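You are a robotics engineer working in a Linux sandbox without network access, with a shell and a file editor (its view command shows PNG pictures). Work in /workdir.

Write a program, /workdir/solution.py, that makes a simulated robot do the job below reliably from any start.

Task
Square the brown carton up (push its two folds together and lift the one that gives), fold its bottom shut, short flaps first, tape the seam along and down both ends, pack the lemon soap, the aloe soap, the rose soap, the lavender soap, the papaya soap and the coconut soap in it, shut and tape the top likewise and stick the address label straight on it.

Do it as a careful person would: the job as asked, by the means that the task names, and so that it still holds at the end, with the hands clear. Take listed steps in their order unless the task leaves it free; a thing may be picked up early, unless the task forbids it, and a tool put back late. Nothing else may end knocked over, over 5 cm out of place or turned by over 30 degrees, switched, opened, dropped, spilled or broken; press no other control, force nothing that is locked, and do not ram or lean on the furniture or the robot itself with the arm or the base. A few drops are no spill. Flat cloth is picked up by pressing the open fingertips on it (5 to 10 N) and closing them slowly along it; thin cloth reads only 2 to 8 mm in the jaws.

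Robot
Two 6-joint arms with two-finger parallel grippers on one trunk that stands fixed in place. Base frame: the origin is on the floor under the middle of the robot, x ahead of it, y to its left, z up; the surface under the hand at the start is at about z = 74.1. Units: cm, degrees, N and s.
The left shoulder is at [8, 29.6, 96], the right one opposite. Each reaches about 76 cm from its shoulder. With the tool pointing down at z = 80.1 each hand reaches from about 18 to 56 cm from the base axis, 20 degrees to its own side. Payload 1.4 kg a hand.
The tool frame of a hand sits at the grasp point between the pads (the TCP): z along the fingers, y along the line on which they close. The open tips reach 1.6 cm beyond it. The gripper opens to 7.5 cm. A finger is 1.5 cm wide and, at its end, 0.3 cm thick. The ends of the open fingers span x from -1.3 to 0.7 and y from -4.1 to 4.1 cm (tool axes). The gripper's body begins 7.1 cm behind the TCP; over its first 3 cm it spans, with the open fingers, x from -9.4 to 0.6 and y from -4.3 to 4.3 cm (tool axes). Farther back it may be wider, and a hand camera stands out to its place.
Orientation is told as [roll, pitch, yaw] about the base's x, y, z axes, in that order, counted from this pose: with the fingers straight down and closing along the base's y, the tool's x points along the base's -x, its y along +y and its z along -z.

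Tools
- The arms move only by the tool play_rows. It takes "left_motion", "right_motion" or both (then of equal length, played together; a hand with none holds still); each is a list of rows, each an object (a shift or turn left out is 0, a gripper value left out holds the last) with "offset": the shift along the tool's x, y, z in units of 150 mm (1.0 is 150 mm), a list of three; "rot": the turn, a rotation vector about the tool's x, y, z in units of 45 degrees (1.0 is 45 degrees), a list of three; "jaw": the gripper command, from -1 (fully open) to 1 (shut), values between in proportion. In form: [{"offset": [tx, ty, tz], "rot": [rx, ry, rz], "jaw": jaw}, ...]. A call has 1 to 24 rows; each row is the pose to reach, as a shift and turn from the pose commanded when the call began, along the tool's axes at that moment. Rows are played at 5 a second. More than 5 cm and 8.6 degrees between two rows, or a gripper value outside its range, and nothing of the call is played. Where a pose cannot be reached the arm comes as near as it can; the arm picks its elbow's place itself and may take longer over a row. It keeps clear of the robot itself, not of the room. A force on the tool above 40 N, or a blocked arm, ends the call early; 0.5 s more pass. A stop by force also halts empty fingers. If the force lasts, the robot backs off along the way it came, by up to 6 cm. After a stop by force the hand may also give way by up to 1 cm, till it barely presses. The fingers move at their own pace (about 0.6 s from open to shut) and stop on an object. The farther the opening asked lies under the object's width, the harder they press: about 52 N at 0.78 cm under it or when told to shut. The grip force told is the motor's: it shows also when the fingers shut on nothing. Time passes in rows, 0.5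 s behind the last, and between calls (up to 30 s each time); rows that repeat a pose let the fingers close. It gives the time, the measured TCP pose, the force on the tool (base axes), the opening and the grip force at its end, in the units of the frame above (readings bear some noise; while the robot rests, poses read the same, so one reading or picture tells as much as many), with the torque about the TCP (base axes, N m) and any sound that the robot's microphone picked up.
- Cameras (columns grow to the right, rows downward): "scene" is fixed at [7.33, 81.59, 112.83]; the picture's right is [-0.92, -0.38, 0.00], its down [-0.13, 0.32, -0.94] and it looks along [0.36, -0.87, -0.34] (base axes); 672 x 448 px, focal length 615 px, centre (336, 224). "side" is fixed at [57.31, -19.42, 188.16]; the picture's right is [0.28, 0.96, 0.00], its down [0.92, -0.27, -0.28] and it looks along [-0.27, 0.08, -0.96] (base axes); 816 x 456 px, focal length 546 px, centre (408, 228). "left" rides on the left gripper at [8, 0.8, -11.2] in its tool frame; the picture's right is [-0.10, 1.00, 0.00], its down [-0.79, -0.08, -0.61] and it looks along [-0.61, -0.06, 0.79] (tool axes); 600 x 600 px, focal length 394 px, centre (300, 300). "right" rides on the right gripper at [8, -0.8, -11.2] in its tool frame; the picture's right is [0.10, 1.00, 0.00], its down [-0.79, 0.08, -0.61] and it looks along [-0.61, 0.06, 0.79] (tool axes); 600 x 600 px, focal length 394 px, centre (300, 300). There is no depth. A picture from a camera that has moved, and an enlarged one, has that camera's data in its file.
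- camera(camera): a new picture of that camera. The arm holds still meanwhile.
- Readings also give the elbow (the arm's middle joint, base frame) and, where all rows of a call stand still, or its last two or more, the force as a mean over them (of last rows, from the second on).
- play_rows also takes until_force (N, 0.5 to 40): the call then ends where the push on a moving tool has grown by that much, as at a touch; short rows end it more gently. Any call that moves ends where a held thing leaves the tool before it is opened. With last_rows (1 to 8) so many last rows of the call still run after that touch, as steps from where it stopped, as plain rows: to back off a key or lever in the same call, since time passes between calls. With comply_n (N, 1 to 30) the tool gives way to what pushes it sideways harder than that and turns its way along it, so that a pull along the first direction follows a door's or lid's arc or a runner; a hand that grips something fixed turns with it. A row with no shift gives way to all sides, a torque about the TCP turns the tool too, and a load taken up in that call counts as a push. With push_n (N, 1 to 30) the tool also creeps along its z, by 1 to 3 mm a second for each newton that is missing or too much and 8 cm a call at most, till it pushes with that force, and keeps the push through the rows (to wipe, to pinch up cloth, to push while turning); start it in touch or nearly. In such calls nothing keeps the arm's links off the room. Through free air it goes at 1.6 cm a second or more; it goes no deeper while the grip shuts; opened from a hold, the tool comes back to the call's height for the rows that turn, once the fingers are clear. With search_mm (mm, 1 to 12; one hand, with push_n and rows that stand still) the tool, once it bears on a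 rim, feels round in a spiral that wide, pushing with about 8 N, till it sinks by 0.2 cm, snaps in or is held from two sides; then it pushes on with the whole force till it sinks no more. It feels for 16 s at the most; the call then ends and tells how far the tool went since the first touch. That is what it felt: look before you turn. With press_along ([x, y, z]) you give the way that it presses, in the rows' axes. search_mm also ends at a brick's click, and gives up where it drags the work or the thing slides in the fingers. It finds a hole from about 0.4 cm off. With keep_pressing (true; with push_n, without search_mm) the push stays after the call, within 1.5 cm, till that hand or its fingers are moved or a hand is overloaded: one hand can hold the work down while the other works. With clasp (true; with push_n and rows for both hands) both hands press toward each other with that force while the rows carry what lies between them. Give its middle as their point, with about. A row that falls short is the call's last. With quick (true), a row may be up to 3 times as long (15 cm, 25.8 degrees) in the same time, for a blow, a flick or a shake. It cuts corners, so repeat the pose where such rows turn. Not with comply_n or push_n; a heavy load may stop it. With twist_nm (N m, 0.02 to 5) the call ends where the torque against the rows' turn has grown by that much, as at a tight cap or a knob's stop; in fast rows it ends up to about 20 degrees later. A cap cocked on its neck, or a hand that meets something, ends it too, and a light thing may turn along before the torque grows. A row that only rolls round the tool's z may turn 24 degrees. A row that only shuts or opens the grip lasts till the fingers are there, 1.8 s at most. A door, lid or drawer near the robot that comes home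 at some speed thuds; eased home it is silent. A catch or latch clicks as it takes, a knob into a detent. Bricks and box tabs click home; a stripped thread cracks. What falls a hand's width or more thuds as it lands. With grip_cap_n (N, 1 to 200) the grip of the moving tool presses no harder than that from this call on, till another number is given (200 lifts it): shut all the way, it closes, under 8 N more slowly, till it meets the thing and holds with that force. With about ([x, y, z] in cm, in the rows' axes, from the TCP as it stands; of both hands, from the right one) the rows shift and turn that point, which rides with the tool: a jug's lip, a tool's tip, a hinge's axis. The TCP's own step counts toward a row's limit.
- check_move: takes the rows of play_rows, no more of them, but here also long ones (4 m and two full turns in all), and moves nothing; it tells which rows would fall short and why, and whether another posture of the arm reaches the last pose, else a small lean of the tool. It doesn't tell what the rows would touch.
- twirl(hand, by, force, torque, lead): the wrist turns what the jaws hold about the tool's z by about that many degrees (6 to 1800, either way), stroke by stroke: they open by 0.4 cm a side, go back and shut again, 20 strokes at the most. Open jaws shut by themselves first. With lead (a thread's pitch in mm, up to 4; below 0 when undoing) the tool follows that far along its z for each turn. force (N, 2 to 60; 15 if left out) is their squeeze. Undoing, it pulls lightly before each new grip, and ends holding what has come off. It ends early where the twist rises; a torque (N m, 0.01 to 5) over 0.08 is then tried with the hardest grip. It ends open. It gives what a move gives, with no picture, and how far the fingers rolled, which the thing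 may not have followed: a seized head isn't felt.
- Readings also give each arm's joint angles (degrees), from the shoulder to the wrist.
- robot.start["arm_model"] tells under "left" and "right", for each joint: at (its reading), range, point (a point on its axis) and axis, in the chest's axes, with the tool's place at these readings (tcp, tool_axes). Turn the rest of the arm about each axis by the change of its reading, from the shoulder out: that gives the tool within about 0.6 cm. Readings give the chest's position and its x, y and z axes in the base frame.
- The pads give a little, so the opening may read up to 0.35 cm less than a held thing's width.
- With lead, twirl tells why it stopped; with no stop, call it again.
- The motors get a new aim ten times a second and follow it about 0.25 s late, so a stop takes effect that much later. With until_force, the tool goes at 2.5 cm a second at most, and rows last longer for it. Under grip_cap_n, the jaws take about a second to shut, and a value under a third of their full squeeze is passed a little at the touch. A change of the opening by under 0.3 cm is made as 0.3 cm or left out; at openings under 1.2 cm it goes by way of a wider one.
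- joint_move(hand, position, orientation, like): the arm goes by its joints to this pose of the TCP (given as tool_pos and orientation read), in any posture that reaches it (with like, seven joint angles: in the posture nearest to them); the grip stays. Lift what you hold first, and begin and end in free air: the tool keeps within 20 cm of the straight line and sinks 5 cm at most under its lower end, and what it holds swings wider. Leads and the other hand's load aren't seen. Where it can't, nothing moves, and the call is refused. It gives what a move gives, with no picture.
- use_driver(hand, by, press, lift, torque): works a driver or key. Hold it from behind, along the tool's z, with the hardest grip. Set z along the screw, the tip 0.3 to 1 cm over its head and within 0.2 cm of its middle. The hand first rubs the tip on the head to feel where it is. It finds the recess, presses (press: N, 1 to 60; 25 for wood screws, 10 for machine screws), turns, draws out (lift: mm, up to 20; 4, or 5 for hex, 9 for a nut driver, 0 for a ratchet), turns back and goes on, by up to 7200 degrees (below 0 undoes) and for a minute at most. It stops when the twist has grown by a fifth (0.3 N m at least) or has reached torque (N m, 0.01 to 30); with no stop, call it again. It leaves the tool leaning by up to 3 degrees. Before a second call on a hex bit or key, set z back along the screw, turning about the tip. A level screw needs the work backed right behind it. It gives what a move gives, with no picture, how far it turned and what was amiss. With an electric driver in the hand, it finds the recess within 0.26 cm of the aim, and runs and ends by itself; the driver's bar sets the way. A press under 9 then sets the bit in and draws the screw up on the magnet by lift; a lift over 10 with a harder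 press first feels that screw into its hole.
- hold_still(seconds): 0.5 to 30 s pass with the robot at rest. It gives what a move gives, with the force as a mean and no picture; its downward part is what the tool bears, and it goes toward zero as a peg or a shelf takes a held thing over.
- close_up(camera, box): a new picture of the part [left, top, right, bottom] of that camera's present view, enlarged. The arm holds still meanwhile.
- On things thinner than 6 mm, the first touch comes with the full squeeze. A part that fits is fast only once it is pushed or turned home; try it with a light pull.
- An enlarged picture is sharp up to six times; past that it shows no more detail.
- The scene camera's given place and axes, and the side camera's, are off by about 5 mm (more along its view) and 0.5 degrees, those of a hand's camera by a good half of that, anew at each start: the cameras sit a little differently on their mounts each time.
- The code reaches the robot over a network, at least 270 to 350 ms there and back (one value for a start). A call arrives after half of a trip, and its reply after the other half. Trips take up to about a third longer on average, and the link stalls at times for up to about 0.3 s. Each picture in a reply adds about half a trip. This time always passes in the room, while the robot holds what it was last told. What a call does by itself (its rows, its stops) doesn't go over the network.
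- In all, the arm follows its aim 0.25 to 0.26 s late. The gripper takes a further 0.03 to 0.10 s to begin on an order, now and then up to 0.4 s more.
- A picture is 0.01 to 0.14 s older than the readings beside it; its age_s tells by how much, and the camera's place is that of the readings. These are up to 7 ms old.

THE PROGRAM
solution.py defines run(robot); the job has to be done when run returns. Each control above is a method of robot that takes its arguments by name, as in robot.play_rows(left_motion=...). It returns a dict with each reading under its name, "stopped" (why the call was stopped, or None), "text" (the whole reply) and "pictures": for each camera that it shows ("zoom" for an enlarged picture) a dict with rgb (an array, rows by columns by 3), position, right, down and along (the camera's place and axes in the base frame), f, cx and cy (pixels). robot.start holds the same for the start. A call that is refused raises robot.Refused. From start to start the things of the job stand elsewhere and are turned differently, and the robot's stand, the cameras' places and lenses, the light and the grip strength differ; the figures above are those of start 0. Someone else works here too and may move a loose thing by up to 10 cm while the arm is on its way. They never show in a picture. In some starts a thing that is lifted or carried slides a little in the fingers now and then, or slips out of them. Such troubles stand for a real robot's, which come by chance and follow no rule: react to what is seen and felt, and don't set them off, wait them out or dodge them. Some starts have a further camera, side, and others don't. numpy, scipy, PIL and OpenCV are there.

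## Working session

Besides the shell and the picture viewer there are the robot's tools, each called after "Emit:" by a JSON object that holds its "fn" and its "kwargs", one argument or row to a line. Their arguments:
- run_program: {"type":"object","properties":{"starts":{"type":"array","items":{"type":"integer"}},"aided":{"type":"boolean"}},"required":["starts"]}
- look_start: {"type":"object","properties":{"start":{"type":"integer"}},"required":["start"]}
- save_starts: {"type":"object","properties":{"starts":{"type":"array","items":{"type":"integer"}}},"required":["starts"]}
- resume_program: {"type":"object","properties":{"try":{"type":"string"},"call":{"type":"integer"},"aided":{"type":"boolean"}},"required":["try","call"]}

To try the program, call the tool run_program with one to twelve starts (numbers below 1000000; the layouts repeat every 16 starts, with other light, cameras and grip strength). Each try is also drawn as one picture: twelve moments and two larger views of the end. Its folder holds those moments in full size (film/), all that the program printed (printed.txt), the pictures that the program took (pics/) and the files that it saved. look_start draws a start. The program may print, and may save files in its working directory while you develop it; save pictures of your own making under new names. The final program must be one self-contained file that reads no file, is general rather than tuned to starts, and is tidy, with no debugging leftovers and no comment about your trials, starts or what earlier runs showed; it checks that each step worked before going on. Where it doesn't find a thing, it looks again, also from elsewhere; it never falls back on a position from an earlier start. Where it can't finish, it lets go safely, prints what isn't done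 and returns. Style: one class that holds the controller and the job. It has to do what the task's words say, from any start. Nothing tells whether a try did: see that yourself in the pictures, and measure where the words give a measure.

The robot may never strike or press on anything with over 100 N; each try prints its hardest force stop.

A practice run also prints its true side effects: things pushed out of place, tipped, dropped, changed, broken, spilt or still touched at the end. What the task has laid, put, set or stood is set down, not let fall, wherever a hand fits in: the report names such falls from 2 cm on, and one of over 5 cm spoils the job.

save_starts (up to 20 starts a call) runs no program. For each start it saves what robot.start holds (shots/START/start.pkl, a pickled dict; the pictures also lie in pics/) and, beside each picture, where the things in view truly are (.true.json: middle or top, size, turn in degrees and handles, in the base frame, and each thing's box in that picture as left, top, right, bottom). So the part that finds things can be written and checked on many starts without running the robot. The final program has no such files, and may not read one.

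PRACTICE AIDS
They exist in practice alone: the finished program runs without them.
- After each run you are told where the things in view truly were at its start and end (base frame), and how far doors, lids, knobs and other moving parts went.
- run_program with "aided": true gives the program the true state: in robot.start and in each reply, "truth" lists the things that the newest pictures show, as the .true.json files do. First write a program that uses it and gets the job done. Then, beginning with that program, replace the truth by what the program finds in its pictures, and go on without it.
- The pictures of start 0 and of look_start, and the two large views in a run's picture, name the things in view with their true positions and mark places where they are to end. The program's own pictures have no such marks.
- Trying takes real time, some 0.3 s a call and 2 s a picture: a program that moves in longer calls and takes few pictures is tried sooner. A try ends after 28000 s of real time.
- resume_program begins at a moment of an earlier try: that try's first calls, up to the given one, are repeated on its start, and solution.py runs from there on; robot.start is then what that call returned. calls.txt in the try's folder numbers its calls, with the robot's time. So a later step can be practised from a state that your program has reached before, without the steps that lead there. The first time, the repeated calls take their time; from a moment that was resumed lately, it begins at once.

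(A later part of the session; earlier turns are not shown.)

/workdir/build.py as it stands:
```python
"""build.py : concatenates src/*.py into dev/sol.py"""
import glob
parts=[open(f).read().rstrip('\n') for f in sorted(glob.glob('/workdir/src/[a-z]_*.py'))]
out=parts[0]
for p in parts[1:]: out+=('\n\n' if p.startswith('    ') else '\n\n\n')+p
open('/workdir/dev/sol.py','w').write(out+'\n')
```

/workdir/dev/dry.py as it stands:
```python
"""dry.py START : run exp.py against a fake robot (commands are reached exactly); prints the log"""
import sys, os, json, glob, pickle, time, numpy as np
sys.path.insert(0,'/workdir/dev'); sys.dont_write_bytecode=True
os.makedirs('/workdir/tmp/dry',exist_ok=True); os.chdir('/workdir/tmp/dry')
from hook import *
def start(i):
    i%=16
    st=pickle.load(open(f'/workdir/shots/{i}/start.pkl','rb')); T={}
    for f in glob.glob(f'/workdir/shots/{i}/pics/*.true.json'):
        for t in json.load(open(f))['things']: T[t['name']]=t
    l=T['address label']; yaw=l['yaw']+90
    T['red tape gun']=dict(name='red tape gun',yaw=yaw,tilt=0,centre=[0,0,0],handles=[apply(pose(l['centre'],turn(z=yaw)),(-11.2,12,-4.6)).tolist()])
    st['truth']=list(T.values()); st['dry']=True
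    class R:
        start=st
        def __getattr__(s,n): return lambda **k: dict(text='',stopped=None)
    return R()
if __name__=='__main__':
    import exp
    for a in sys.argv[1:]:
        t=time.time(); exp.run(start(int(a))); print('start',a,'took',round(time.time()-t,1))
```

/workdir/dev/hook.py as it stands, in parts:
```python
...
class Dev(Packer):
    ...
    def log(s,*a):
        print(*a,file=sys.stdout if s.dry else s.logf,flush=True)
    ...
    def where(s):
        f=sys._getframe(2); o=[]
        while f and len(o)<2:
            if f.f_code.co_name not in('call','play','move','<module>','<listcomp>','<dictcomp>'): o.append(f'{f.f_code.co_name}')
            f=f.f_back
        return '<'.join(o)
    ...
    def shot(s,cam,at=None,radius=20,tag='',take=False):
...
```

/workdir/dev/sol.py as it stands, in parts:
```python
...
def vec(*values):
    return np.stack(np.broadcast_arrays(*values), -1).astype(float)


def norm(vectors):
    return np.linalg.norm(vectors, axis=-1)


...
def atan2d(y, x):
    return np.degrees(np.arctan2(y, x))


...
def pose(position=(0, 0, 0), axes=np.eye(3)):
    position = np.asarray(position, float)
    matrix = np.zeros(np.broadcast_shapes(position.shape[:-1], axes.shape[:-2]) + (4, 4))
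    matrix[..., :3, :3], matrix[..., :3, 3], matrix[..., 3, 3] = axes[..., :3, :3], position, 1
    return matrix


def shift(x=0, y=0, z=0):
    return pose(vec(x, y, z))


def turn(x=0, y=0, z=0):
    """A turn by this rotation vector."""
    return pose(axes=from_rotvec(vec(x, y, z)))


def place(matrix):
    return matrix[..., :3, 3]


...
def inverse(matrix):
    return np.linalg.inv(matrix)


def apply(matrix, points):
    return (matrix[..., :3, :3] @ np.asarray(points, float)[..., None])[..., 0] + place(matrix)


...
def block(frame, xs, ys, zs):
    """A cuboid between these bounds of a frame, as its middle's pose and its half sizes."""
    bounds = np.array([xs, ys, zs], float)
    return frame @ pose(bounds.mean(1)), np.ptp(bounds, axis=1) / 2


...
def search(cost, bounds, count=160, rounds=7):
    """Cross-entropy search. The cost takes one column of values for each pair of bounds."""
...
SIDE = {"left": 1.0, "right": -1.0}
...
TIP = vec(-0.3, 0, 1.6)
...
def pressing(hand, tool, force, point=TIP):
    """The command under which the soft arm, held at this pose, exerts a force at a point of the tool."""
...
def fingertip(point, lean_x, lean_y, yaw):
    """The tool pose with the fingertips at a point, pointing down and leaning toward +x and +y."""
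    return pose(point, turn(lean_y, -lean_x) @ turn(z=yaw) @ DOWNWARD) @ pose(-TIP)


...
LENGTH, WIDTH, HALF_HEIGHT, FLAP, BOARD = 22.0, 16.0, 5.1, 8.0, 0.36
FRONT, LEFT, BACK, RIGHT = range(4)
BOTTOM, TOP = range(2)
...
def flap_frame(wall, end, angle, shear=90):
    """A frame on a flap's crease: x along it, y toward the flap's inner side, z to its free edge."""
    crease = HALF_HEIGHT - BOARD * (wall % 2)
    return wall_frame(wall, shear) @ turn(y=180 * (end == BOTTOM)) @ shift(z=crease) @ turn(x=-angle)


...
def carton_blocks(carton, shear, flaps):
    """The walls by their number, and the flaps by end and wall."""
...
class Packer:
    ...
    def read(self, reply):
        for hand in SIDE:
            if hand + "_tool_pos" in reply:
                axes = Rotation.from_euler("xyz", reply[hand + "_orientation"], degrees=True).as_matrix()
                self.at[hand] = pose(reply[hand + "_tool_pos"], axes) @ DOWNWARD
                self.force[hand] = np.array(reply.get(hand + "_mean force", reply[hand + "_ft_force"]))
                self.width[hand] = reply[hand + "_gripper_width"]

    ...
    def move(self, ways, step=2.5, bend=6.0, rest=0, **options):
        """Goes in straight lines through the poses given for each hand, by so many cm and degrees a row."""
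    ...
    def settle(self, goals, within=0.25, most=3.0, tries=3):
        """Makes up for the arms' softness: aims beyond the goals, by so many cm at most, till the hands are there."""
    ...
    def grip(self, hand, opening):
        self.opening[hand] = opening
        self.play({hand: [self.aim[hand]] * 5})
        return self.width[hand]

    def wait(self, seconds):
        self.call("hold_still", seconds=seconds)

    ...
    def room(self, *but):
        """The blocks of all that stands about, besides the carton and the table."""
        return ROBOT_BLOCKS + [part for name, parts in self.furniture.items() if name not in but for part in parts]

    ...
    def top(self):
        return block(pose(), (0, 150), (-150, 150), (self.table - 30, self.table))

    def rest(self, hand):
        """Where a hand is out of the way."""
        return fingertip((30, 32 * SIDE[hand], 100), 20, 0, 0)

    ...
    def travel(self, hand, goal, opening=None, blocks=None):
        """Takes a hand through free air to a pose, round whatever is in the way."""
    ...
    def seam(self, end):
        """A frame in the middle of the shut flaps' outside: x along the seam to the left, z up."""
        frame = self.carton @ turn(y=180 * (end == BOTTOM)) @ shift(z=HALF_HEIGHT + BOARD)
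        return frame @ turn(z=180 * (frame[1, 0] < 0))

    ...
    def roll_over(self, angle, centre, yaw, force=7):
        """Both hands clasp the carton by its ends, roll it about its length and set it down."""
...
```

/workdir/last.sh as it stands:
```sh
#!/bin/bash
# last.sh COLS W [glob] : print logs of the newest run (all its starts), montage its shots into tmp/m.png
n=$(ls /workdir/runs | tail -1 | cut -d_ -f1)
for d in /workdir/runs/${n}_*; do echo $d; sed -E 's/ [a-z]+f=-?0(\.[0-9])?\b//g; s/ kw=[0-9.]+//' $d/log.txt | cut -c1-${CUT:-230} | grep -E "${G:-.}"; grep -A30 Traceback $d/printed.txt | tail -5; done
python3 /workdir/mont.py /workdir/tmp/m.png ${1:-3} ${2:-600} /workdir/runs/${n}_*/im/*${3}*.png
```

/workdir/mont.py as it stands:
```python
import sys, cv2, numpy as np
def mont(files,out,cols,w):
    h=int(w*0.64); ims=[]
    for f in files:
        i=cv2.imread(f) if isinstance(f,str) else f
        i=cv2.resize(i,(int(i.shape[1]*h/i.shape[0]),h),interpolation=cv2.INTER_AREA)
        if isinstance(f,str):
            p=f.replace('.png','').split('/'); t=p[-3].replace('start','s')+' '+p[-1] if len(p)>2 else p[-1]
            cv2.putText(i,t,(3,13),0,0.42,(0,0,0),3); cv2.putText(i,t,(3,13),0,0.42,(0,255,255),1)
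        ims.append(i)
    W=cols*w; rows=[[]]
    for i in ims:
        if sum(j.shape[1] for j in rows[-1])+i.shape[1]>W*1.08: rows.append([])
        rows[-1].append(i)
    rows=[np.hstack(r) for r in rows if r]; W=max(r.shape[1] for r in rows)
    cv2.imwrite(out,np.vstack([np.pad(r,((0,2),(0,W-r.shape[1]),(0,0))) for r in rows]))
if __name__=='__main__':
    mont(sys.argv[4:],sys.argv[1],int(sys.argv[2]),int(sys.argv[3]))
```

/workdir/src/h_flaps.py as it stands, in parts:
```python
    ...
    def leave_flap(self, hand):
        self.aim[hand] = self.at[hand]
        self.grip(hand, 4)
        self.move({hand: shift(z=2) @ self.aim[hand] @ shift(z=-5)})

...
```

View /workdir/tmp/m.png

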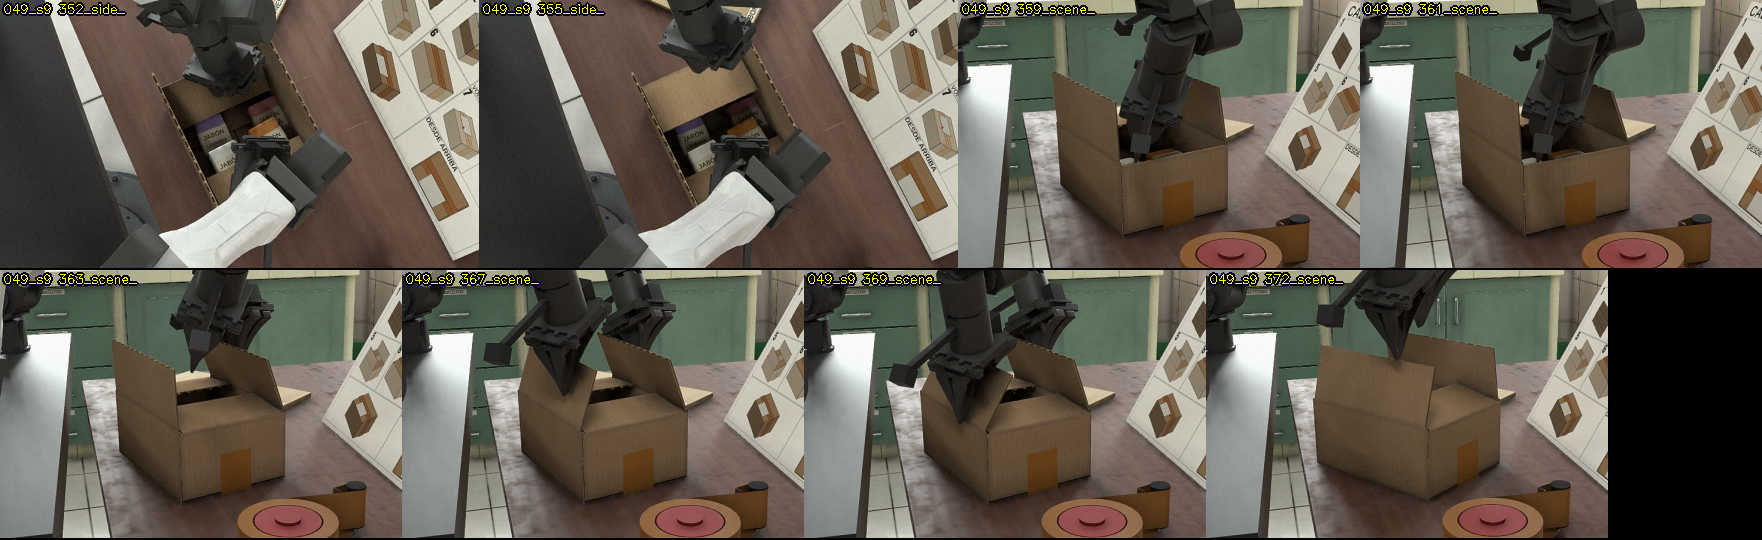

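```bash
cd /workdir
cat >> src/h_flaps.py <<'E'

    def plan_fork(self, hand, end, wall, stages, other):
        """The way on which a hand, astride a long flap, goes through stages of twist and height over the crease."""
        twist, height = np.array(stages, float).T
        flaps = self.flaps.copy()
        flaps[end, [LEFT, RIGHT]] = 105
        panels = carton_blocks(self.carton, self.shear, flaps)
        for name in (wall, (end, wall), (end, LEFT), (end, RIGHT)):
            del panels[name]
        frames = self.carton @ flap_frame(wall, end, twist, self.shear)
        outward = SIDE[hand] * np.sign(frames[0, 1, 0])

        def way(lean, later, flip):
            along = np.where(twist > 46, 8, 6)
            lean = lean + later * np.clip(twist / 60, 0, 1)
            return (frames @ shift(outward * along, -BOARD / 2, height) @ turn(y=180 + outward * lean)
                    @ turn(z=180 * (flip > 0)) @ pose(-TIP))

        values, risk = search(lambda *values: self.risk(hand, way(*values), self.room() + [self.top()], list(panels.values()), other, 1.5),
                              [(15, 65), (-20, 30), (-1, 1)])
        self.log('fork', hand, wall, values, round(risk, 1))
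        return way(*values), risk

    def fold_long_flaps(self, end):
        stages = [(0, 10), (0, 5), (0, -0.3), (22, -0.3), (45, -0.3), (55, 5.5), (70, 5.5), (82, 5.5)]
        self.opening.update(left=2, right=2)
        plans = []
        for walls in ((FRONT, BACK), (BACK, FRONT)):
            self.flaps[end, walls[0]] = 45
            right, right_risk = self.plan_fork("right", end, walls[1], stages, self.rest("left"))
            self.flaps[end, walls[0]] = 0
            left, left_risk = self.plan_fork("left", end, walls[0], stages, right[2])
            plans.append((left_risk + right_risk, walls, {"left": left, "right": right}))
        _, walls, ways = min(plans, key=lambda plan: plan[0])
        for hand, way in ways.items():
            self.travel(hand, way[0], 4)
        self.settle({hand: way[0] for hand, way in ways.items()})
        self.move({hand: [way[1], pressing(hand, way[2], -2 * Z)] for hand, way in ways.items()}, step=1.5)
        self.shot('scene')
        for (hand, way), wall in zip(ways.items(), walls):
            self.opening[hand] = 2
            self.move({hand: pressing(hand, way[3:5], -3 * Z)})
            self.shot('scene')
            self.move({hand: pressing(hand, way[5], -1.5 * Z)})
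            self.shot('scene')
            self.grip(hand, 0)
            self.move({hand: pressing(hand, way[6:], -2.5 * Z)})
            self.shot('scene')
            self.wait(8)
            self.move({hand: way[5]})
            self.leave_flap(hand)
            self.flaps[end, wall] = 45
            self.travel(hand, self.rest(hand))
            self.shot('scene')
E
cat > dev/exp.py <<'E'
from hook import *
def run(robot):
    s=Dev(robot,('047_start9',263)); end=TOP
    del s.furniture['soaps']
    s.roll_over(0,(37,-6),115)
    s.fold_long_flaps(TOP)
E
python3 dev/dry.py 9 | grep -E "fork|fold_long|margin|took|Error" | cut -c1-150
```

```text
fork right 2 [31.3 30.  -0.3] 678.0
fork left 0 [ 48.9 -19.    0.5] 53.8
fork right 0 [23.2 30.   0.2] 75.2
fork left 2 [63.8 -3.8 -0.9] 14.2
#277 t0 travel<fold_long_flaps |L [26.6 -2.5 95.3] q[54. -11. 143. -15. 80. -4.] 
  !! margin right -7.1 [14.6 55.2 34.8 95.1 67.  78.7]Traceback (most recent call last):
  File "/workdir/dev/dry.py", line 21, in <module>
    t=time.time(); exp.run(start(int(a))); print('start',a,'took',round(time.time()-t,1))
                   ~~~~~~~^^^^^^^^^^^^^^^
  File "/workdir/dev/exp.py", line 6, in run
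    s.fold_long_flaps(TOP)
    ~~~~~~~~~~~~~~~~~^^^^^
  File "/workdir/dev/sol.py", line 617, in fold_long_flaps
    self.travel(hand, way[0], 4)
    ~~~~~~~~~~~^^^^^^^^^^^^^^^^^
  File "/workdir/dev/sol.py", line 439, in travel
    if not self.play({hand: [*tools[ends + 1], goal]}):
           ~~~~~~~~~^^^^^^^^^^^^^^^^^^^^^^^^^^^^^^^^^^
  File "/workdir/dev/hook.py", line 44, in play
    ok=super().play(paths,**kw); r=s.last
  File "/workdir/dev/sol.py", line 309, in play
    raise RuntimeError(f"the {hand} arm can't reach that far")
RuntimeError: the right arm can't reach that far
```

```bash
cd /workdir && cat > tmp/k3.py <<'E'
import sys; sys.path.insert(0,'/workdir/dev')
from dry import *
s=Dev(start(9)); s.table=74.3; s.opening.update(left=1,right=1); s.log=lambda *a:0; s.shear=90
stages = [(0, 9), (0, -0.3), (45, -0.3), (55, 5.5), (80, 5.5)]
for cx in (35,44):
    for cy in (-10,0):
        o=[]
        for az in (90,112,135,160):
            s.carton=pose((cx,cy,s.table+5.46),turn(z=az)); s.flaps[:]=0; s.flaps[0]=90
            r=[s.plan_fork(h,TOP,w,stages,s.rest(OTHER[h]))[1] for h in SIDE for w in (FRONT,BACK)]
            o.append(f'az{az} L{r[0]:4.0f}{r[1]:4.0f} R{r[2]:4.0f}{r[3]:5.0f} |')
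        print(cx,cy,*o)
E
python3 tmp/k3.py
```

```text
35 -10 az90 L  33   3 R   2   69 | az112 L  30   7 R   3  268 | az135 L  36  25 R  81  630 | az160 L  70  31 R 235  724 |
35 0 az90 L  30  58 R  30   58 | az112 L  30   3 R   2  191 | az135 L  36  23 R 158  640 | az160 L  68  30 R 370 1568 |
44 -10 az90 L   7   3 R   2  172 | az112 L  24   2 R 226  548 | az135 L   9  11 R 440 1344 | az160 L   5  25 R 725 1589 |
44 0 az90 L   2  12 R   2   12 | az112 L  30   2 R 401  443 | az135 L  24  13 R1169 1329 | az160 L   8  30 R1780 3947 |
```

```bash
cd /workdir && sed -i 's/(37,-6),115/(37,-8),98/' dev/exp.py && python3 dev/dry.py 9 | grep -E "fork|fold_long|margin|took|Error" | cut -c1-150
```

```text
fork right 2 [62.7 30.  -0.5] 377.0
fork left 0 [ 41.6 -20.    0.1] 56.3
fork right 0 [25.9 30.   0.3] 53.2
fork left 2 [43.6 30.  -0.8] 3.7
#277 t0 travel<fold_long_flaps |L [28. -1.9 95.8] q[48. 1. 115. 26. 67. -25.] 
#279 t0 travel<fold_long_flaps |R [46.2 -13.4 96.2] q[7. 35. 71. 75. 64. 89.] 
#280 t0 fold_long_flaps<run |L [27.4 -1.1 84.6] q[49. 12. 131. 2. 68. -25.] |R [45.8 -13.7 85.1] q[7. 41. 87. 54. 65. 89.] 
#282 t0 fold_long_flaps<run |L [27.8 -1.1 83.9] q[32. 29. 137. -34. 29. 13.] 
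#284 t0 fold_long_flaps<run |L [32.3 1.2 87.7] q[23. 30. 131. -33. 20. 22.] 
#286 t0 grip<fold_long_flaps |L [32.3 1.2 87.7] q[23. 30. 131. -33. 20. 22.] 
#287 t0 fold_long_flaps<run |L [33.2 1.3 85.2] q[21. 51. 128. -76. 13. 72.] 
#290 t0 fold_long_flaps<run |L [32.4 1.1 88.3] q[23. 29. 131. -34. 19. 22.] 
#292 t0 leave_flap<fold_long_flaps |L [33. 5.9 91.2] q[15. 22. 126. -1. 13. 1.] 
#293 t0 travel<fold_long_flaps |L [29.2 32. 101.4] q[-5. -17. 111. 66. 88. -5.] 
#295 t0 fold_long_flaps<run |R [45. -14.3 84. ] q[-0. 36. 124. -15. 38. 80.] 
#297 t0 fold_long_flaps<run |R [40.9 -16.9 88. ] q[-6. 28. 134. -20. 27. 72.] 
#299 t0 grip<fold_long_flaps |R [40.9 -16.9 88. ] q[-6. 28. 134. -20. 27. 72.] 
#300 t0 fold_long_flaps<run |R [39.7 -17. 85.1] q[-7. 49. 141. -85. 20. 84.] 
#303 t0 fold_long_flaps<run |R [41. -16.8 88.6] q[-6. 28. 134. -21. 26. 72.] 
#305 t0 leave_flap<fold_long_flaps |R [39.1 -21.1 92.3] q[-14. 19. 130. 8. 22. 54.] 
#306 t0 travel<fold_long_flaps |R [29.2 -32. 101.4] q[-5. -17. 111. 66. 88. -5.] 
start 9 took 5.1
```

```bash
cd /workdir && python3 - <<'E'
p='/workdir/src/h_flaps.py'; t=open(p).read()
t=t.replace('walls[1], stages, self.rest','walls[1], stages[:-2] + [(62, 5.5)], self.rest')
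open(p,'w').write(t)
E
python3 dev/dry.py 9 | grep -E "fork|margin|took|Error" | cut -c1-150
```

```text
fork right 2 [20.9 30.  -0.3] 188.7
fork left 0 [ 41.6 -20.    0.4] 56.3
fork right 0 [15.  20.   0.6] 1.3
fork left 2 [43.6 30.  -0.8] 3.7
start 9 took 5.5
```

Emit:
{"fn": "resume_program", "kwargs": {
  "try": "047_start9",
  "call": 263,
  "aided": true
}}

```text
start 9: the program ran to its end; ended at 686 s after 47 calls; force stops 0; side effects: none; picture: runs/050_start9/film.png
truly, at the start (base frame, cm): brown carton middle [39.3, -3.3, 74.2], turned -87.0 degrees; lemon soap middle [47.9, 20.5, 76.7], turned 42.0 degrees; brown carton inside top [34.9, -3.5, 82.4], turned -87.0 degrees; aloe soap middle [54.1, 26.2, 76.7], turned 42.0 degrees; rose soap middle [40.7, 28.4, 76.7], turned 42.0 degrees; lavender soap middle [46.9, 34.0, 76.7], turned 42.0 degrees; papaya soap middle [33.5, 36.3, 76.7], turned 42.0 degrees; coconut soap middle [39.7, 41.9, 76.7], turned 42.0 degrees; address label middle [46.0, -53.9, 82.6], turned -87.0 degrees; brown carton left bottom flap middle [30.4, -0.7, 74.9], turned to 0.0 degrees (shut 90.0, open 0.0); brown carton front bottom flap middle [30.2, -3.7, 74.2], turned to 0.0 degrees (shut 90.0, open 0.0); soap board middle [44.2, 30.8, 74.6], turned 42.0 degrees; brown carton left wall middle [39.2, -0.2, 74.9], turned to 2.0 degrees (shut 90.0, open 0.0); brown carton back bottom flap middle [31.1, -19.7, 75.2], turned to 0.0 degrees (shut 90.0, open 0.0); brown carton left top flap middle [47.9, 0.2, 74.9], turned to 0.0 degrees (shut 90.0, open 0.0); brown carton back wall middle [40.2, -19.2, 75.2], turned to 178.0 degrees (shut 90.0, open 0.0)
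truly, at the end (base frame, cm): brown carton middle [44.2, -10.5, 79.3], turned -92.0 degrees; lemon soap middle [47.9, 20.5, 76.7], turned 42.0 degrees; brown carton inside top [35.9, -10.2, 74.9], turned -92.0 degrees; aloe soap middle [54.1, 26.2, 76.7], turned 42.0 degrees; rose soap middle [40.7, 28.4, 76.7], turned 42.0 degrees; lavender soap middle [46.9, 34.0, 76.7], turned 42.0 degrees; papaya soap middle [33.5, 36.3, 76.7], turned 42.0 degrees; coconut soap middle [39.7, 41.9, 76.7], turned 42.0 degrees; address label middle [46.1, -53.9, 82.6], turned -87.0 degrees; brown carton right top flap middle [35.8, -17.3, 84.5], turned to 83.9 degrees (shut 90.0, open 0.0); brown carton right wall middle [35.5, -21.4, 79.4], turned to 89.9 degrees (shut 90.0, open 0.0); brown carton back top flap middle [29.2, -10.0, 88.4], turned to 18.9 degrees (shut 90.0, open 0.0); red tape gun middle [38.8, -39.7, 78.0], turned 62.0 degrees; brown carton front top flap middle [42.5, -10.5, 88.0], turned to 25.8 degrees (shut 90.0, open 0.0); soap board middle [44.2, 30.8, 74.6], turned 42.0 degrees; brown carton back wall middle [27.8, -9.9, 79.5], turned to 90.1 degrees (shut 90.0, open 0.0)
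truly, parts that move: brown carton left bottom flap turns from 90 (shut) to 0 (open) degrees: 0 at the start, 0 to 91.3 on the way, 91.3 at the end; brown carton front bottom flap turns from 90 (shut) to 0 (open) degrees: 0 at the start, 0 to 90.1 on the way, 89.9 at the end; brown carton left wall turns from 90 (shut) to 0 (open) degrees: 2 at the start, 2 to 90.8 on the way, 90.8 at the end; brown carton back bottom flap turns from 90 (shut) to 0 (open) degrees: 0 at the start, 0 to 89.4 on the way, 89.4 at the end; brown carton left top flap turns from 90 (shut) to 0 (open) degrees: 0 at the start, 0 to 107.2 on the way, 84.1 at the end; brown carton back wall turns from 90 (shut) to 0 (open) degrees: 178 at the start, 89.1 to 178 on the way, 90.1 at the end; brown carton right wall turns from 90 (shut) to 0 (open) degrees: 90.6 at the start, 89.9 to 90.9 on the way, 89.9 at the end; brown carton right top flap turns from 90 (shut) to 0 (open) degrees: 0 at the start, 0 to 113.3 on the way, 83.9 at the end
```

```bash
cd /workdir && CUT=170 G='shot scene :|fold_long_flaps<run' ./last.sh 5 350 'scene_.'; python3 mont.py tmp/m.png 4 420 runs/050_start9/im/*scene_.png
```

```text
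/workdir/runs/050_start9
#282 t626 fold_long_flaps<run |L [28.8 -2. 87. ] e[1. -1. 2.6] F[-2 6 10] w4.0 |R [46.6 -13.1 87.2] e[0.6 0.3 2.1] F[-1 1 6] w4.0 
#283 shot scene : C[37.5 -8.2 79.3] u98 z[ 0.  -0.2 57.3] sh91 bot[? ? ? ?] top[0 71 4 76] 
#284 t630 fold_long_flaps<run |L [29.6 -2.6 86.9] e[1.5 -1.5 3.2] F[-4 2 10] w2.2 
#285 shot scene : C[37.8 -8.  79.3] u97 z[ 0.   0.8 57.3] sh91 bot[? ? ? ?] top[0 83 16 77] 
#286 t632 fold_long_flaps<run |L [33.6 0.3 89.3] e[0. 0. 0.] F[-1 0 1] w2.0 stopped in row 3 (left hand): the held thing left the tool; the commanded pose is now the meas
#287 shot scene : C[39.3 -5.9 80.3] u83 z[ 0.   8.1 56.7] sh90 bot[? ? ? ?] top[-1 82 14 77] 
#289 t638 fold_long_flaps<run |L [36.7 0.6 91.3] e[3.1 -0.7 6.4] F[0 3 23] w0.4 
#290 shot scene : C[39.  -5.4 82.5] u83 z[-2.  24.7 51.7] sh90 bot[? ? ? ?] top[9 83 18 79] 
#292 t649 fold_long_flaps<run |L [33.1 1.1 88.6] e[0.3 -0.1 0.6] F[0 -1 0] w0.3 
#297 shot scene : C[38.7 -5.3 79.3] u84 z[-0.5  0.3 57.3] sh91 bot[90 ? ? 90] top[-1 85 23 81] 
#298 t661 fold_long_flaps<run |R [46. -13. 88.3] e[1.5 1.1 4.6] F[-3 -2 10] w2.3 
#299 shot scene : C[39.2 -5.7 80.3] u88 z[ 4.7  0.2 57.1] sh90 bot[90 ? ? 90] top[21 82 19 82] 
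#300 t663 fold_long_flaps<run |R [42.3 -15.8 91.2] e[1.7 0.8 3.3] F[2 1 4] w2.1 
#301 shot scene : C[38.3 -7.1 82.8] u86 z[ 11.5 -11.3  55. ] sh90 bot[90 ? ? 90] top[22 83 19 83] 
#303 t667 fold_long_flaps<run |R [41.1 -15.7 89.5] e[1.1 0.9 2.8] F[2 1 3] w0.3 
#304 shot scene : C[36.5 -9.4 81.1] u98 z[ 3.1 -9.5 56.4] sh90 bot[90 ? ? 90] top[50 87 19 87] 
#306 t678 fold_long_flaps<run |R [41.2 -16. 89.8] e[0.4 0.4 1.1] F[0 1 0] w0.3 
#310 shot scene : C[ 36.  -10.2  79.4] u88 z[ 0.3  0.8 57.3] sh90 bot[? ? ? ?] top[26 ? 19 84] [ WARN:0@0.008] global loadsave.cpp:275 findDecoder imread_('/workdir/runs/050_*/im/*scene_.*.png'): can't open/read file: check file path/integrity
Traceback (most recent call last):
  File "/workdir/mont.py", line 18, in <module>
    mont(sys.argv[4:],sys.argv[1],int(sys.argv[2]),int(sys.argv[3]))
    ~~~~^^^^^^^^^^^^^^^^^^^^^^^^^^^^^^^^^^^^^^^^^^^^^^^^^^^^^^^^^^^^
  File "/workdir/mont.py", line 6, in mont
    i=cv2.resize(i,(int(i.shape[1]*h/i.shape[0]),h),interpolation=cv2.INTER_AREA)
                        ^^^^^^^
AttributeError: 'NoneType' object has no attribute 'shape'
```

View /workdir/tmp/m.png

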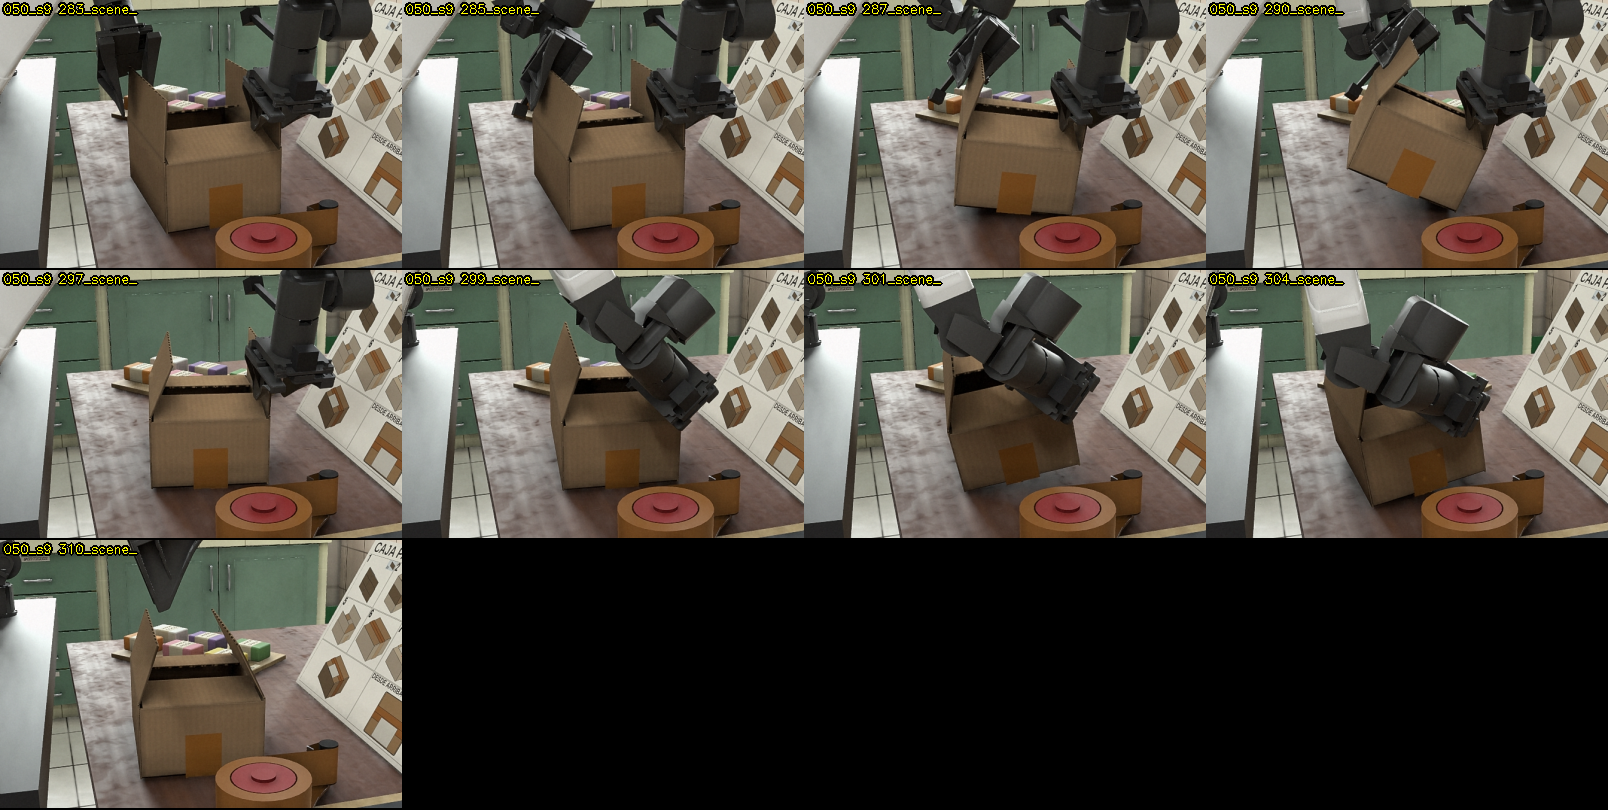

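```bash
cd /workdir
python3 - <<'E'
p='/workdir/src/h_flaps.py'; t=open(p).read()
t=t[:t.index('\n    def plan_fork')]
open(p,'w').write(t)
E
cat > tmp/l.py <<'E'
import sys; sys.path.insert(0,'/workdir/dev')
from dry import *
for i in range(16):
    T={t['name']:t for t in start(i).start['truth']}
    t=T['address label']; d=np.array(t['centre'][:2])-(6,-30); az=atan2d(d[1],d[0])
    print(i,t['centre'],t['size'],t['yaw']+90,'r',round(norm(d)),'az',round(az),t.get('handles'))
E
python3 tmp/l.py
cat > dev/exp.py <<'E'
from hook import *
def run(robot):
    s=Dev(robot,('046_start9',223))
    t=s.truth['address label']; L=pose(t['centre'],turn(z=t['yaw']+90))
    s.travel('left',s.rest('left'))
    s.travel('right',L@fingertip((-3,0,8),10,0,0),5); s.shot('right'); s.shot('scene',place(L),8)
    s.travel('right',L@fingertip((-9,2,-1),0,15,90),5); s.shot('right')
E
python3 dev/dry.py 9
```

```text
0 [43.1, -58.7, 82.7] [7.6, 11.4, 0.0] 6.0 r 47 az -38 None
1 [48.8, -55.4, 83.9] [7.6, 11.4, 0.0] 1.0 r 50 az -31 None
2 [41.7, -47.0, 83.6] [7.6, 11.4, 0.0] -2.0 r 40 az -25 None
3 [51.0, -40.3, 83.2] [7.6, 11.4, 0.0] 2.0 r 46 az -13 None
4 [41.1, -50.8, 83.8] [7.6, 11.4, 0.0] 6.0 r 41 az -31 None
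5 [45.0, -67.9, 83.4] [7.6, 11.4, 0.0] 10.0 r 54 az -44 None
6 [51.4, -56.1, 83.9] [7.6, 11.4, 0.0] 10.0 r 52 az -30 None
7 [49.3, -54.3, 82.7] [7.6, 11.4, 0.0] 5.0 r 50 az -29 None
8 [47.0, -47.2, 82.2] [7.6, 11.4, 0.0] -2.0 r 44 az -23 None
9 [46.0, -53.9, 82.6] [7.6, 11.4, 0.0] 3.0 r 47 az -31 None
10 [39.8, -53.0, 83.8] [7.6, 11.4, 0.0] -5.0 r 41 az -34 None
11 [35.5, -62.4, 83.8] [7.6, 11.4, 0.0] -6.0 r 44 az -48 None
12 [39.1, -42.4, 83.7] [7.6, 11.4, 0.0] -1.0 r 35 az -21 None
13 [46.5, -45.1, 83.3] [7.6, 11.4, 0.0] 2.0 r 43 az -20 None
14 [42.0, -45.5, 83.7] [7.6, 11.4, 0.0] -5.0 r 39 az -23 None
15 [50.4, -50.9, 83.8] [7.6, 11.4, 0.0] 7.0 r 49 az -25 None
#224 t0 travel<run |L [29.2 32. 101.4] q[-5. -17. 111. 66. 88. -5.] 
#225 t0 travel<run |R [42.5 -54.1 92.1] q[-32. 39. 64. 68. 84. -35.] 
  !! margin right -12.7 [ -36.7   34.4   93.3   62.    78.5 -130.7]Traceback (most recent call last):
  File "/workdir/dev/dry.py", line 21, in <module>
    t=time.time(); exp.run(start(int(a))); print('start',a,'took',round(time.time()-t,1))
                   ~~~~~~~^^^^^^^^^^^^^^^
  File "/workdir/dev/exp.py", line 7, in run
    s.travel('right',L@fingertip((-9,2,-1),0,15,90),5); s.shot('right')
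    ~~~~~~~~^^^^^^^^^^^^^^^^^^^^^^^^^^^^^^^^^^^^^^^^^^
  File "/workdir/dev/sol.py", line 439, in travel
    if not self.play({hand: [*tools[ends + 1], goal]}):
           ~~~~~~~~~^^^^^^^^^^^^^^^^^^^^^^^^^^^^^^^^^^
  File "/workdir/dev/hook.py", line 44, in play
    ok=super().play(paths,**kw); r=s.last
  File "/workdir/dev/sol.py", line 309, in play
    raise RuntimeError(f"the {hand} arm can't reach that far")
RuntimeError: the right arm can't reach that far
```

```bash
cd /workdir && cat > dev/exp.py <<'E'
from hook import *
def run(robot):
    s=Dev(robot,('046_start9',223))
    t=s.truth['address label']; L=pose(t['centre'],turn(z=t['yaw']+90))
    s.furniture['feeder']=[block(L,(-3.5,8.5),(-5.9,5.9),(-8.6,0))]
    s.travel('left',s.rest('left'))
    s.travel('right',L@fingertip((-3,0,8),10,0,0),3); s.shot('right'); s.shot('scene',place(L),8)
    def g(p,y,f): return L@shift(-4.2)@turn(y=p)@turn(z=y)@turn(y=90)@turn(z=90+180*(f>0))@pose(-TIP)
    v,c=search(lambda p,y,f:s.risk('right',g(p,y,f)@shift(z=np.array([0,-4])),s.room('feeder')+s.panels()+[s.top()])+p[:,0]/20+abs(y[:,0])/20,[(15,50),(-30,30),(-1,1)])
    s.log(v,c); T=g(*v)
    def lab(): t=s.truth['address label']; s.log('LABEL',t['centre'],t['yaw'],t['tilt'],t['size'],t['foot_top_z'])
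    s.travel('right',T@shift(z=-4)); s.settle({'right':T@shift(z=-4)}); s.shot('right'); s.shot('scene',place(L),8)
    s.move({'right':T},step=1); s.settle({'right':T}); s.shot('right'); s.shot('scene',place(L),8); lab()
    s.grip('right',0); s.shot('scene',place(L),8); lab()
    s.move({'right':shift(-3,0,1)@s.aim['right']},step=.6); s.shot('scene',place(L),10); lab()
    s.move({'right':shift(-4,0,4)@s.aim['right']},step=.6); s.shot('scene',place(L),12); lab()
    s.move({'right':shift(0,0,8)@s.aim['right']},step=1); s.shot('scene',place(L)+vec(-6,0,7),12); lab(); s.shot('right')
E
python3 dev/dry.py 9 | grep -v LABEL
```

```text
#224 t0 travel<run |L [29.2 32. 101.4] q[-5. -17. 111. 66. 88. -5.] 
#225 t0 travel<run |R [42.5 -54.1 92.1] q[-32. 39. 64. 68. 84. -35.] 
[26.1  0.  -0.3] 1.3329007597690952
#228 t0 travel<run |R [36.9 -54.1 85.1] q[-61. 29. 132. -23. 36. 48.] 
#231 t0 run |R [40.5 -53.9 83.3] q[-56. 35. 129. -30. 40. 54.] 
#234 t0 grip<run |R [40.5 -53.9 83.3] q[-56. 35. 129. -30. 40. 54.] 
#236 t0 run |R [37.5 -53.9 84.3] q[-60. 31. 132. -25. 37. 49.] 
#238 t0 run |R [33.5 -53.9 88.3] q[-66. 20. 133. -9. 33. 41.] 
#240 t0 run |R [33.5 -53.9 96.3] q[-66. 8. 126. 11. 33. 41.] 
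start 9 took 1.5
```

Emit:
{"fn": "resume_program", "kwargs": {
  "try": "046_start9",
  "call": 223,
  "aided": true
}}

```text
start 9: the program ran to its end; ended at 510 s after 21 calls; force stops 0; side effects: pc label is still touched; picture: runs/051_start9/film.png
truly, at the start (base frame, cm): brown carton middle [39.3, -3.3, 74.2], turned -87.0 degrees; lemon soap middle [47.9, 20.5, 76.7], turned 42.0 degrees; brown carton inside top [34.9, -3.5, 82.4], turned -87.0 degrees; aloe soap middle [54.1, 26.2, 76.7], turned 42.0 degrees; rose soap middle [40.7, 28.4, 76.7], turned 42.0 degrees; lavender soap middle [46.9, 34.0, 76.7], turned 42.0 degrees; papaya soap middle [33.5, 36.3, 76.7], turned 42.0 degrees; coconut soap middle [39.7, 41.9, 76.7], turned 42.0 degrees; address label middle [46.0, -53.9, 82.6], turned -87.0 degrees; brown carton left bottom flap middle [30.4, -0.7, 74.9], turned to 0.0 degrees (shut 90.0, open 0.0); brown carton front bottom flap middle [30.2, -3.7, 74.2], turned to 0.0 degrees (shut 90.0, open 0.0); soap board middle [44.2, 30.8, 74.6], turned 42.0 degrees; brown carton left wall middle [39.2, -0.2, 74.9], turned to 2.0 degrees (shut 90.0, open 0.0); brown carton back bottom flap middle [31.1, -19.7, 75.2], turned to 0.0 degrees (shut 90.0, open 0.0); brown carton left top flap middle [47.9, 0.2, 74.9], turned to 0.0 degrees (shut 90.0, open 0.0); brown carton back wall middle [40.2, -19.2, 75.2], turned to 178.0 degrees (shut 90.0, open 0.0)
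truly, at the end (base frame, cm): brown carton middle [28.9, -7.6, 87.2], turned -80.0 degrees; lemon soap middle [47.9, 20.5, 76.7], turned 42.0 degrees; brown carton inside top [36.9, -6.1, 91.6], turned -80.0 degrees; aloe soap middle [54.1, 26.2, 76.7], turned 42.0 degrees; rose soap middle [40.7, 28.4, 76.7], turned 42.0 degrees; lavender soap middle [46.9, 34.0, 76.7], turned 42.0 degrees; papaya soap middle [33.5, 36.3, 76.7], turned 42.0 degrees; coconut soap middle [39.7, 41.9, 76.7], turned 42.0 degrees; address label middle [38.2, -53.8, 91.6], turned -90.0 degrees; label feeder middle [48.7, -53.7, 78.9], turned -87.0 degrees; packing tool board middle [44.2, -47.6, 74.6], turned -87.0 degrees; red tape gun middle [38.8, -39.7, 78.0], turned 62.0 degrees; soap board middle [44.2, 30.8, 74.6], turned 42.0 degrees; brown carton left wall middle [34.9, 5.0, 87.2], turned to 90.5 degrees (shut 90.0, open 0.0); brown carton left bottom flap middle [35.7, 1.0, 91.6], turned to 94.0 degrees (shut 90.0, open 0.0); brown carton left top flap middle [34.9, 5.0, 78.4], turned to 0.1 degrees (shut 90.0, open 0.0)
truly, parts that move: brown carton left bottom flap turns from 90 (shut) to 0 (open) degrees: 0 at the start, 0 to 94 on the way, 94 at the end; brown carton front bottom flap turns from 90 (shut) to 0 (open) degrees: 0 at the start, 0 to 90.2 on the way, 90.2 at the end; brown carton left wall turns from 90 (shut) to 0 (open) degrees: 2 at the start, 2 to 90.6 on the way, 90.5 at the end; brown carton back bottom flap turns from 90 (shut) to 0 (open) degrees: 0 at the start, 0 to 89.4 on the way, 89.4 at the end; brown carton left top flap turns from 90 (shut) to 0 (open) degrees: 0 at the start, 0 to 0.1 on the way, 0.1 at the end; brown carton back wall turns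 from 90 (shut) to 0 (open) degrees: 178 at the start, 89.5 to 178 on the way, 89.5 at the end; brown carton right wall turns from 90 (shut) to 0 (open) degrees: 90.6 at the start, 90.5 to 90.6 on the way, 90.5 at the end; brown carton right top flap turns from 90 (shut) to 0 (open) degrees: 0 at the start, 0 to 0 on the way, 0 at the end
```

```bash
cd /workdir && CUT=190 G='LABEL| run|grip' ./last.sh 4 430
```

```text
/workdir/runs/051_start9
#232 t495 run<run |R [40.2 -53.7 83.5] e[-0.3 0.2 0.2] F[-1 1 1] w3.0 
LABEL [46.1, -53.9, 82.6] -87.0 0 [7.6, 11.4, 0.0] [82.6, 82.7]
#236 t500 grip<run |R [40.8 -54. 84.5] e[0.1 0.1 1.4] F[-3 1 3] w0.0 
LABEL [46.3, -54.0, 83.5] -88.0 0 [7.6, 11.4, 0.0] [82.6, 84.4]
#238 t502 run<run |R [37.9 -53.8 83.8] e[0.2 0.2 -0.2] F[1 -1 -1] w0.0 
LABEL [42.9, -53.8, 83.8] -89.0 36 [7.6, 11.4, 0.0] [81.6, 86.1]
#240 t506 run<run |R [33.9 -54.2 87.8] e[0.2 -0.2 -0.3] F[1 -2 -2] w0.0 
LABEL [39.2, -54.2, 85.1] -90.0 26 [7.6, 11.4, 0.0] [82.6, 87.6]
#242 t509 run<run |R [33.8 -53.9 95.4] e[0. 0.2 -0.7] F[0 0 -2] w0.0 
LABEL [38.2, -53.8, 91.6] -90.0 41 [7.6, 11.4, 0.0] [87.9, 95.3]
```

View /workdir/tmp/m.png

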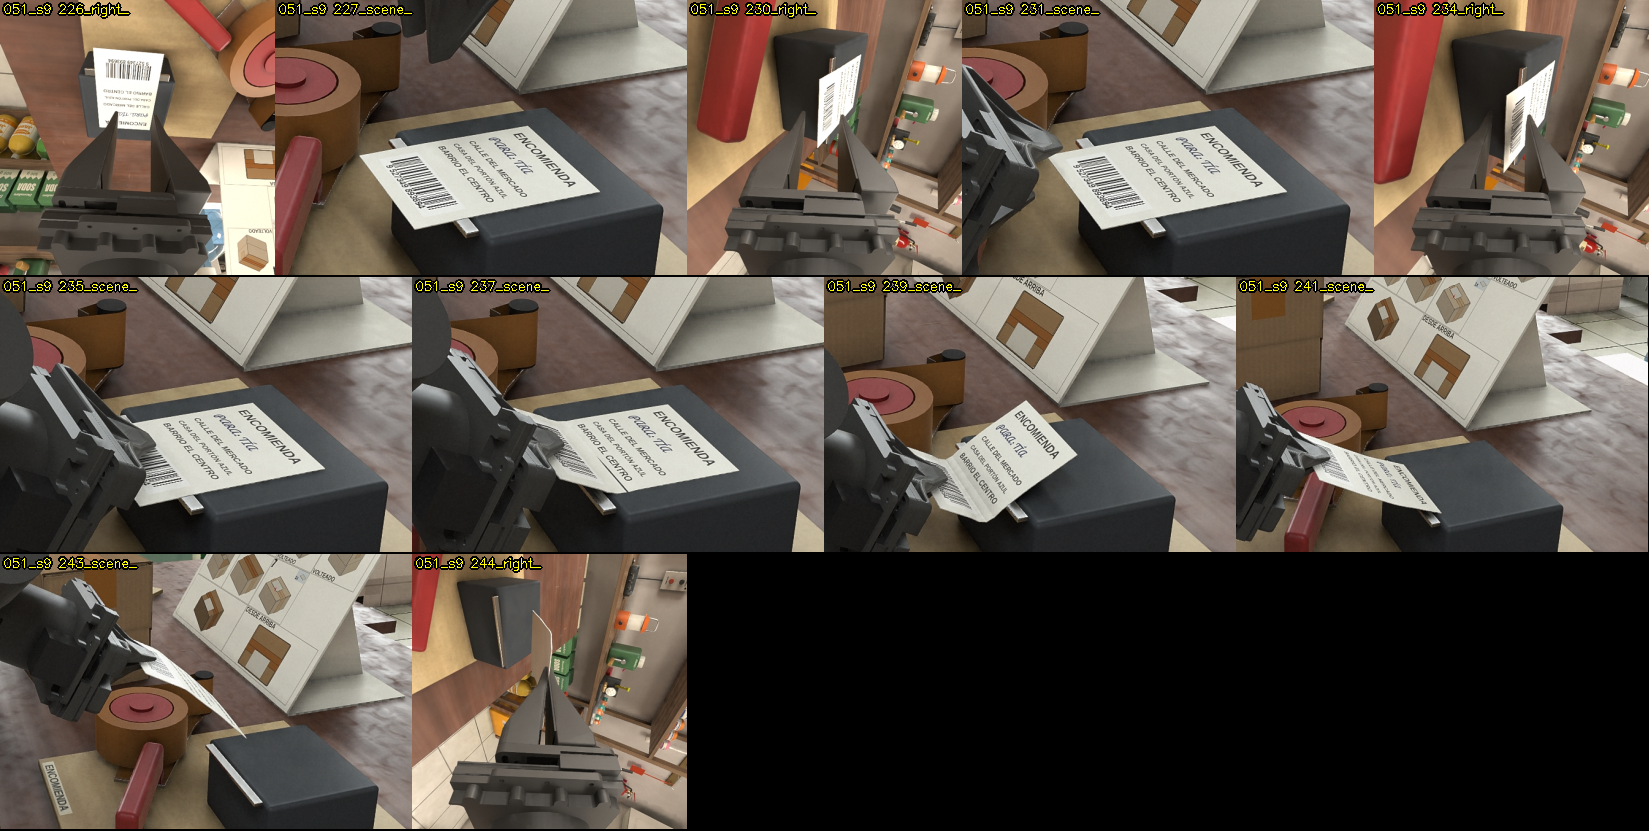

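```bash
cd /workdir
cat > dev/exp.py <<'E'
from hook import *
def run(robot):
    s=Dev(robot,('051_start9',244))
    S=s.seam(BOTTOM)@shift(0,3.3)
    def lab(cam='scene'):
        s.shot(cam,place(S),10)
        t=s.truth['address label']; s.log('LABEL',apply(inverse(S),t['centre']),t['yaw'],t['tilt'],np.array(t['foot_top_z'])-S[2,3])
    def g(x,z,p=30): return S@shift(x,0,z)@turn(y=p+90)@turn(z=90)@pose(-TIP)
    def f(x,z,F=0): return pressing('left',fingertip(apply(S,(x,0,z)),10,-20,-40),-F*Z)
    s.travel('right',g(-2,9)); s.settle({'right':g(-2,9)}); s.travel('left',f(9,6),0); lab(); lab('left')
    d=s.aim['right']@inverse(s.at['right'])
    s.move({'right':d@g(-2.5,5)},step=1); lab()
    s.move({'right':[d@g(-3.6,3),d@g(-4,.8)]},step=.7); lab(); lab('left')
    s.move({'left':[f(4,2),f(4,0,6)]},step=1); lab()
    s.move({'left':[f(4,2),f(0,2),f(0,0,6)]},step=1); lab()
    s.grip('right',1.3); lab()
    s.move({'right':d@g(-8,1.5)},step=.5); lab()
    s.move({'right':d@g(-14,5)},step=1.5); lab()
    s.move({'left':[f(0,2),f(-4,2),f(-4,0,6),f(-4,0,6),f(0,6),f(6,8)]},step=1); lab(); lab('left')
E
python3 dev/dry.py 9 | grep -v LABEL
```

```text
#245 t0 travel<run |R [34. -10. 102.4] q[11. 18. 92. 69. 30. 1.] 
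#246 t0 travel<run |L [31.5 3. 99.9] q[43. 12. 87. 60. 82. 4.] 
#249 t0 run |R [34.1 -10.5 98.4] q[10. 20. 99. 62. 30. -1.] 
#251 t0 run |R [34.3 -11.9 94.2] q[8. 25. 103. 57. 30. -5.] 
#254 t0 run |L [31.6 -0.7 91.9] q[47. 23. 90. 50. 85. 8.] 
#256 t0 run |L [32.4 -4.6 91.7] q[50. 31. 79. 53. 86. 11.] 
#258 t0 grip<run |R [34.3 -11.9 94.2] q[8. 25. 103. 57. 30. -5.] 
#260 t0 run |R [35. -15.9 94.9] q[1. 28. 97. 71. 31. -18.] 
  !! margin right -5.1 [ -7.9  32.5  82.8  93.1  34.7 -33.3]Traceback (most recent call last):
  File "/workdir/dev/dry.py", line 21, in <module>
    t=time.time(); exp.run(start(int(a))); print('start',a,'took',round(time.time()-t,1))
                   ~~~~~~~^^^^^^^^^^^^^^^
  File "/workdir/dev/exp.py", line 18, in run
    s.move({'right':d@g(-14,5)},step=1.5); lab()
    ~~~~~~^^^^^^^^^^^^^^^^^^^^^^^^^^^^^^^
  File "/workdir/dev/sol.py", line 340, in move
    return self.play({hand: path + path[-1:] * rest for hand, path in paths.items()}, **options)
           ~~~~~~~~~^^^^^^^^^^^^^^^^^^^^^^^^^^^^^^^^^^^^^^^^^^^^^^^^^^^^^^^^^^^^^^^^^^^^^^^^^^^^
  File "/workdir/dev/hook.py", line 44, in play
    ok=super().play(paths,**kw); r=s.last
  File "/workdir/dev/sol.py", line 309, in play
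    raise RuntimeError(f"the {hand} arm can't reach that far")
RuntimeError: the right arm can't reach that far
```

```bash
cd /workdir && sed -i 's/d@g(-14,5)/d@shift(-4)@g(-12,5)/' dev/exp.py && python3 dev/dry.py 9 | grep -E "margin|took|Error"
```

```text
start 9 took 0.1
```

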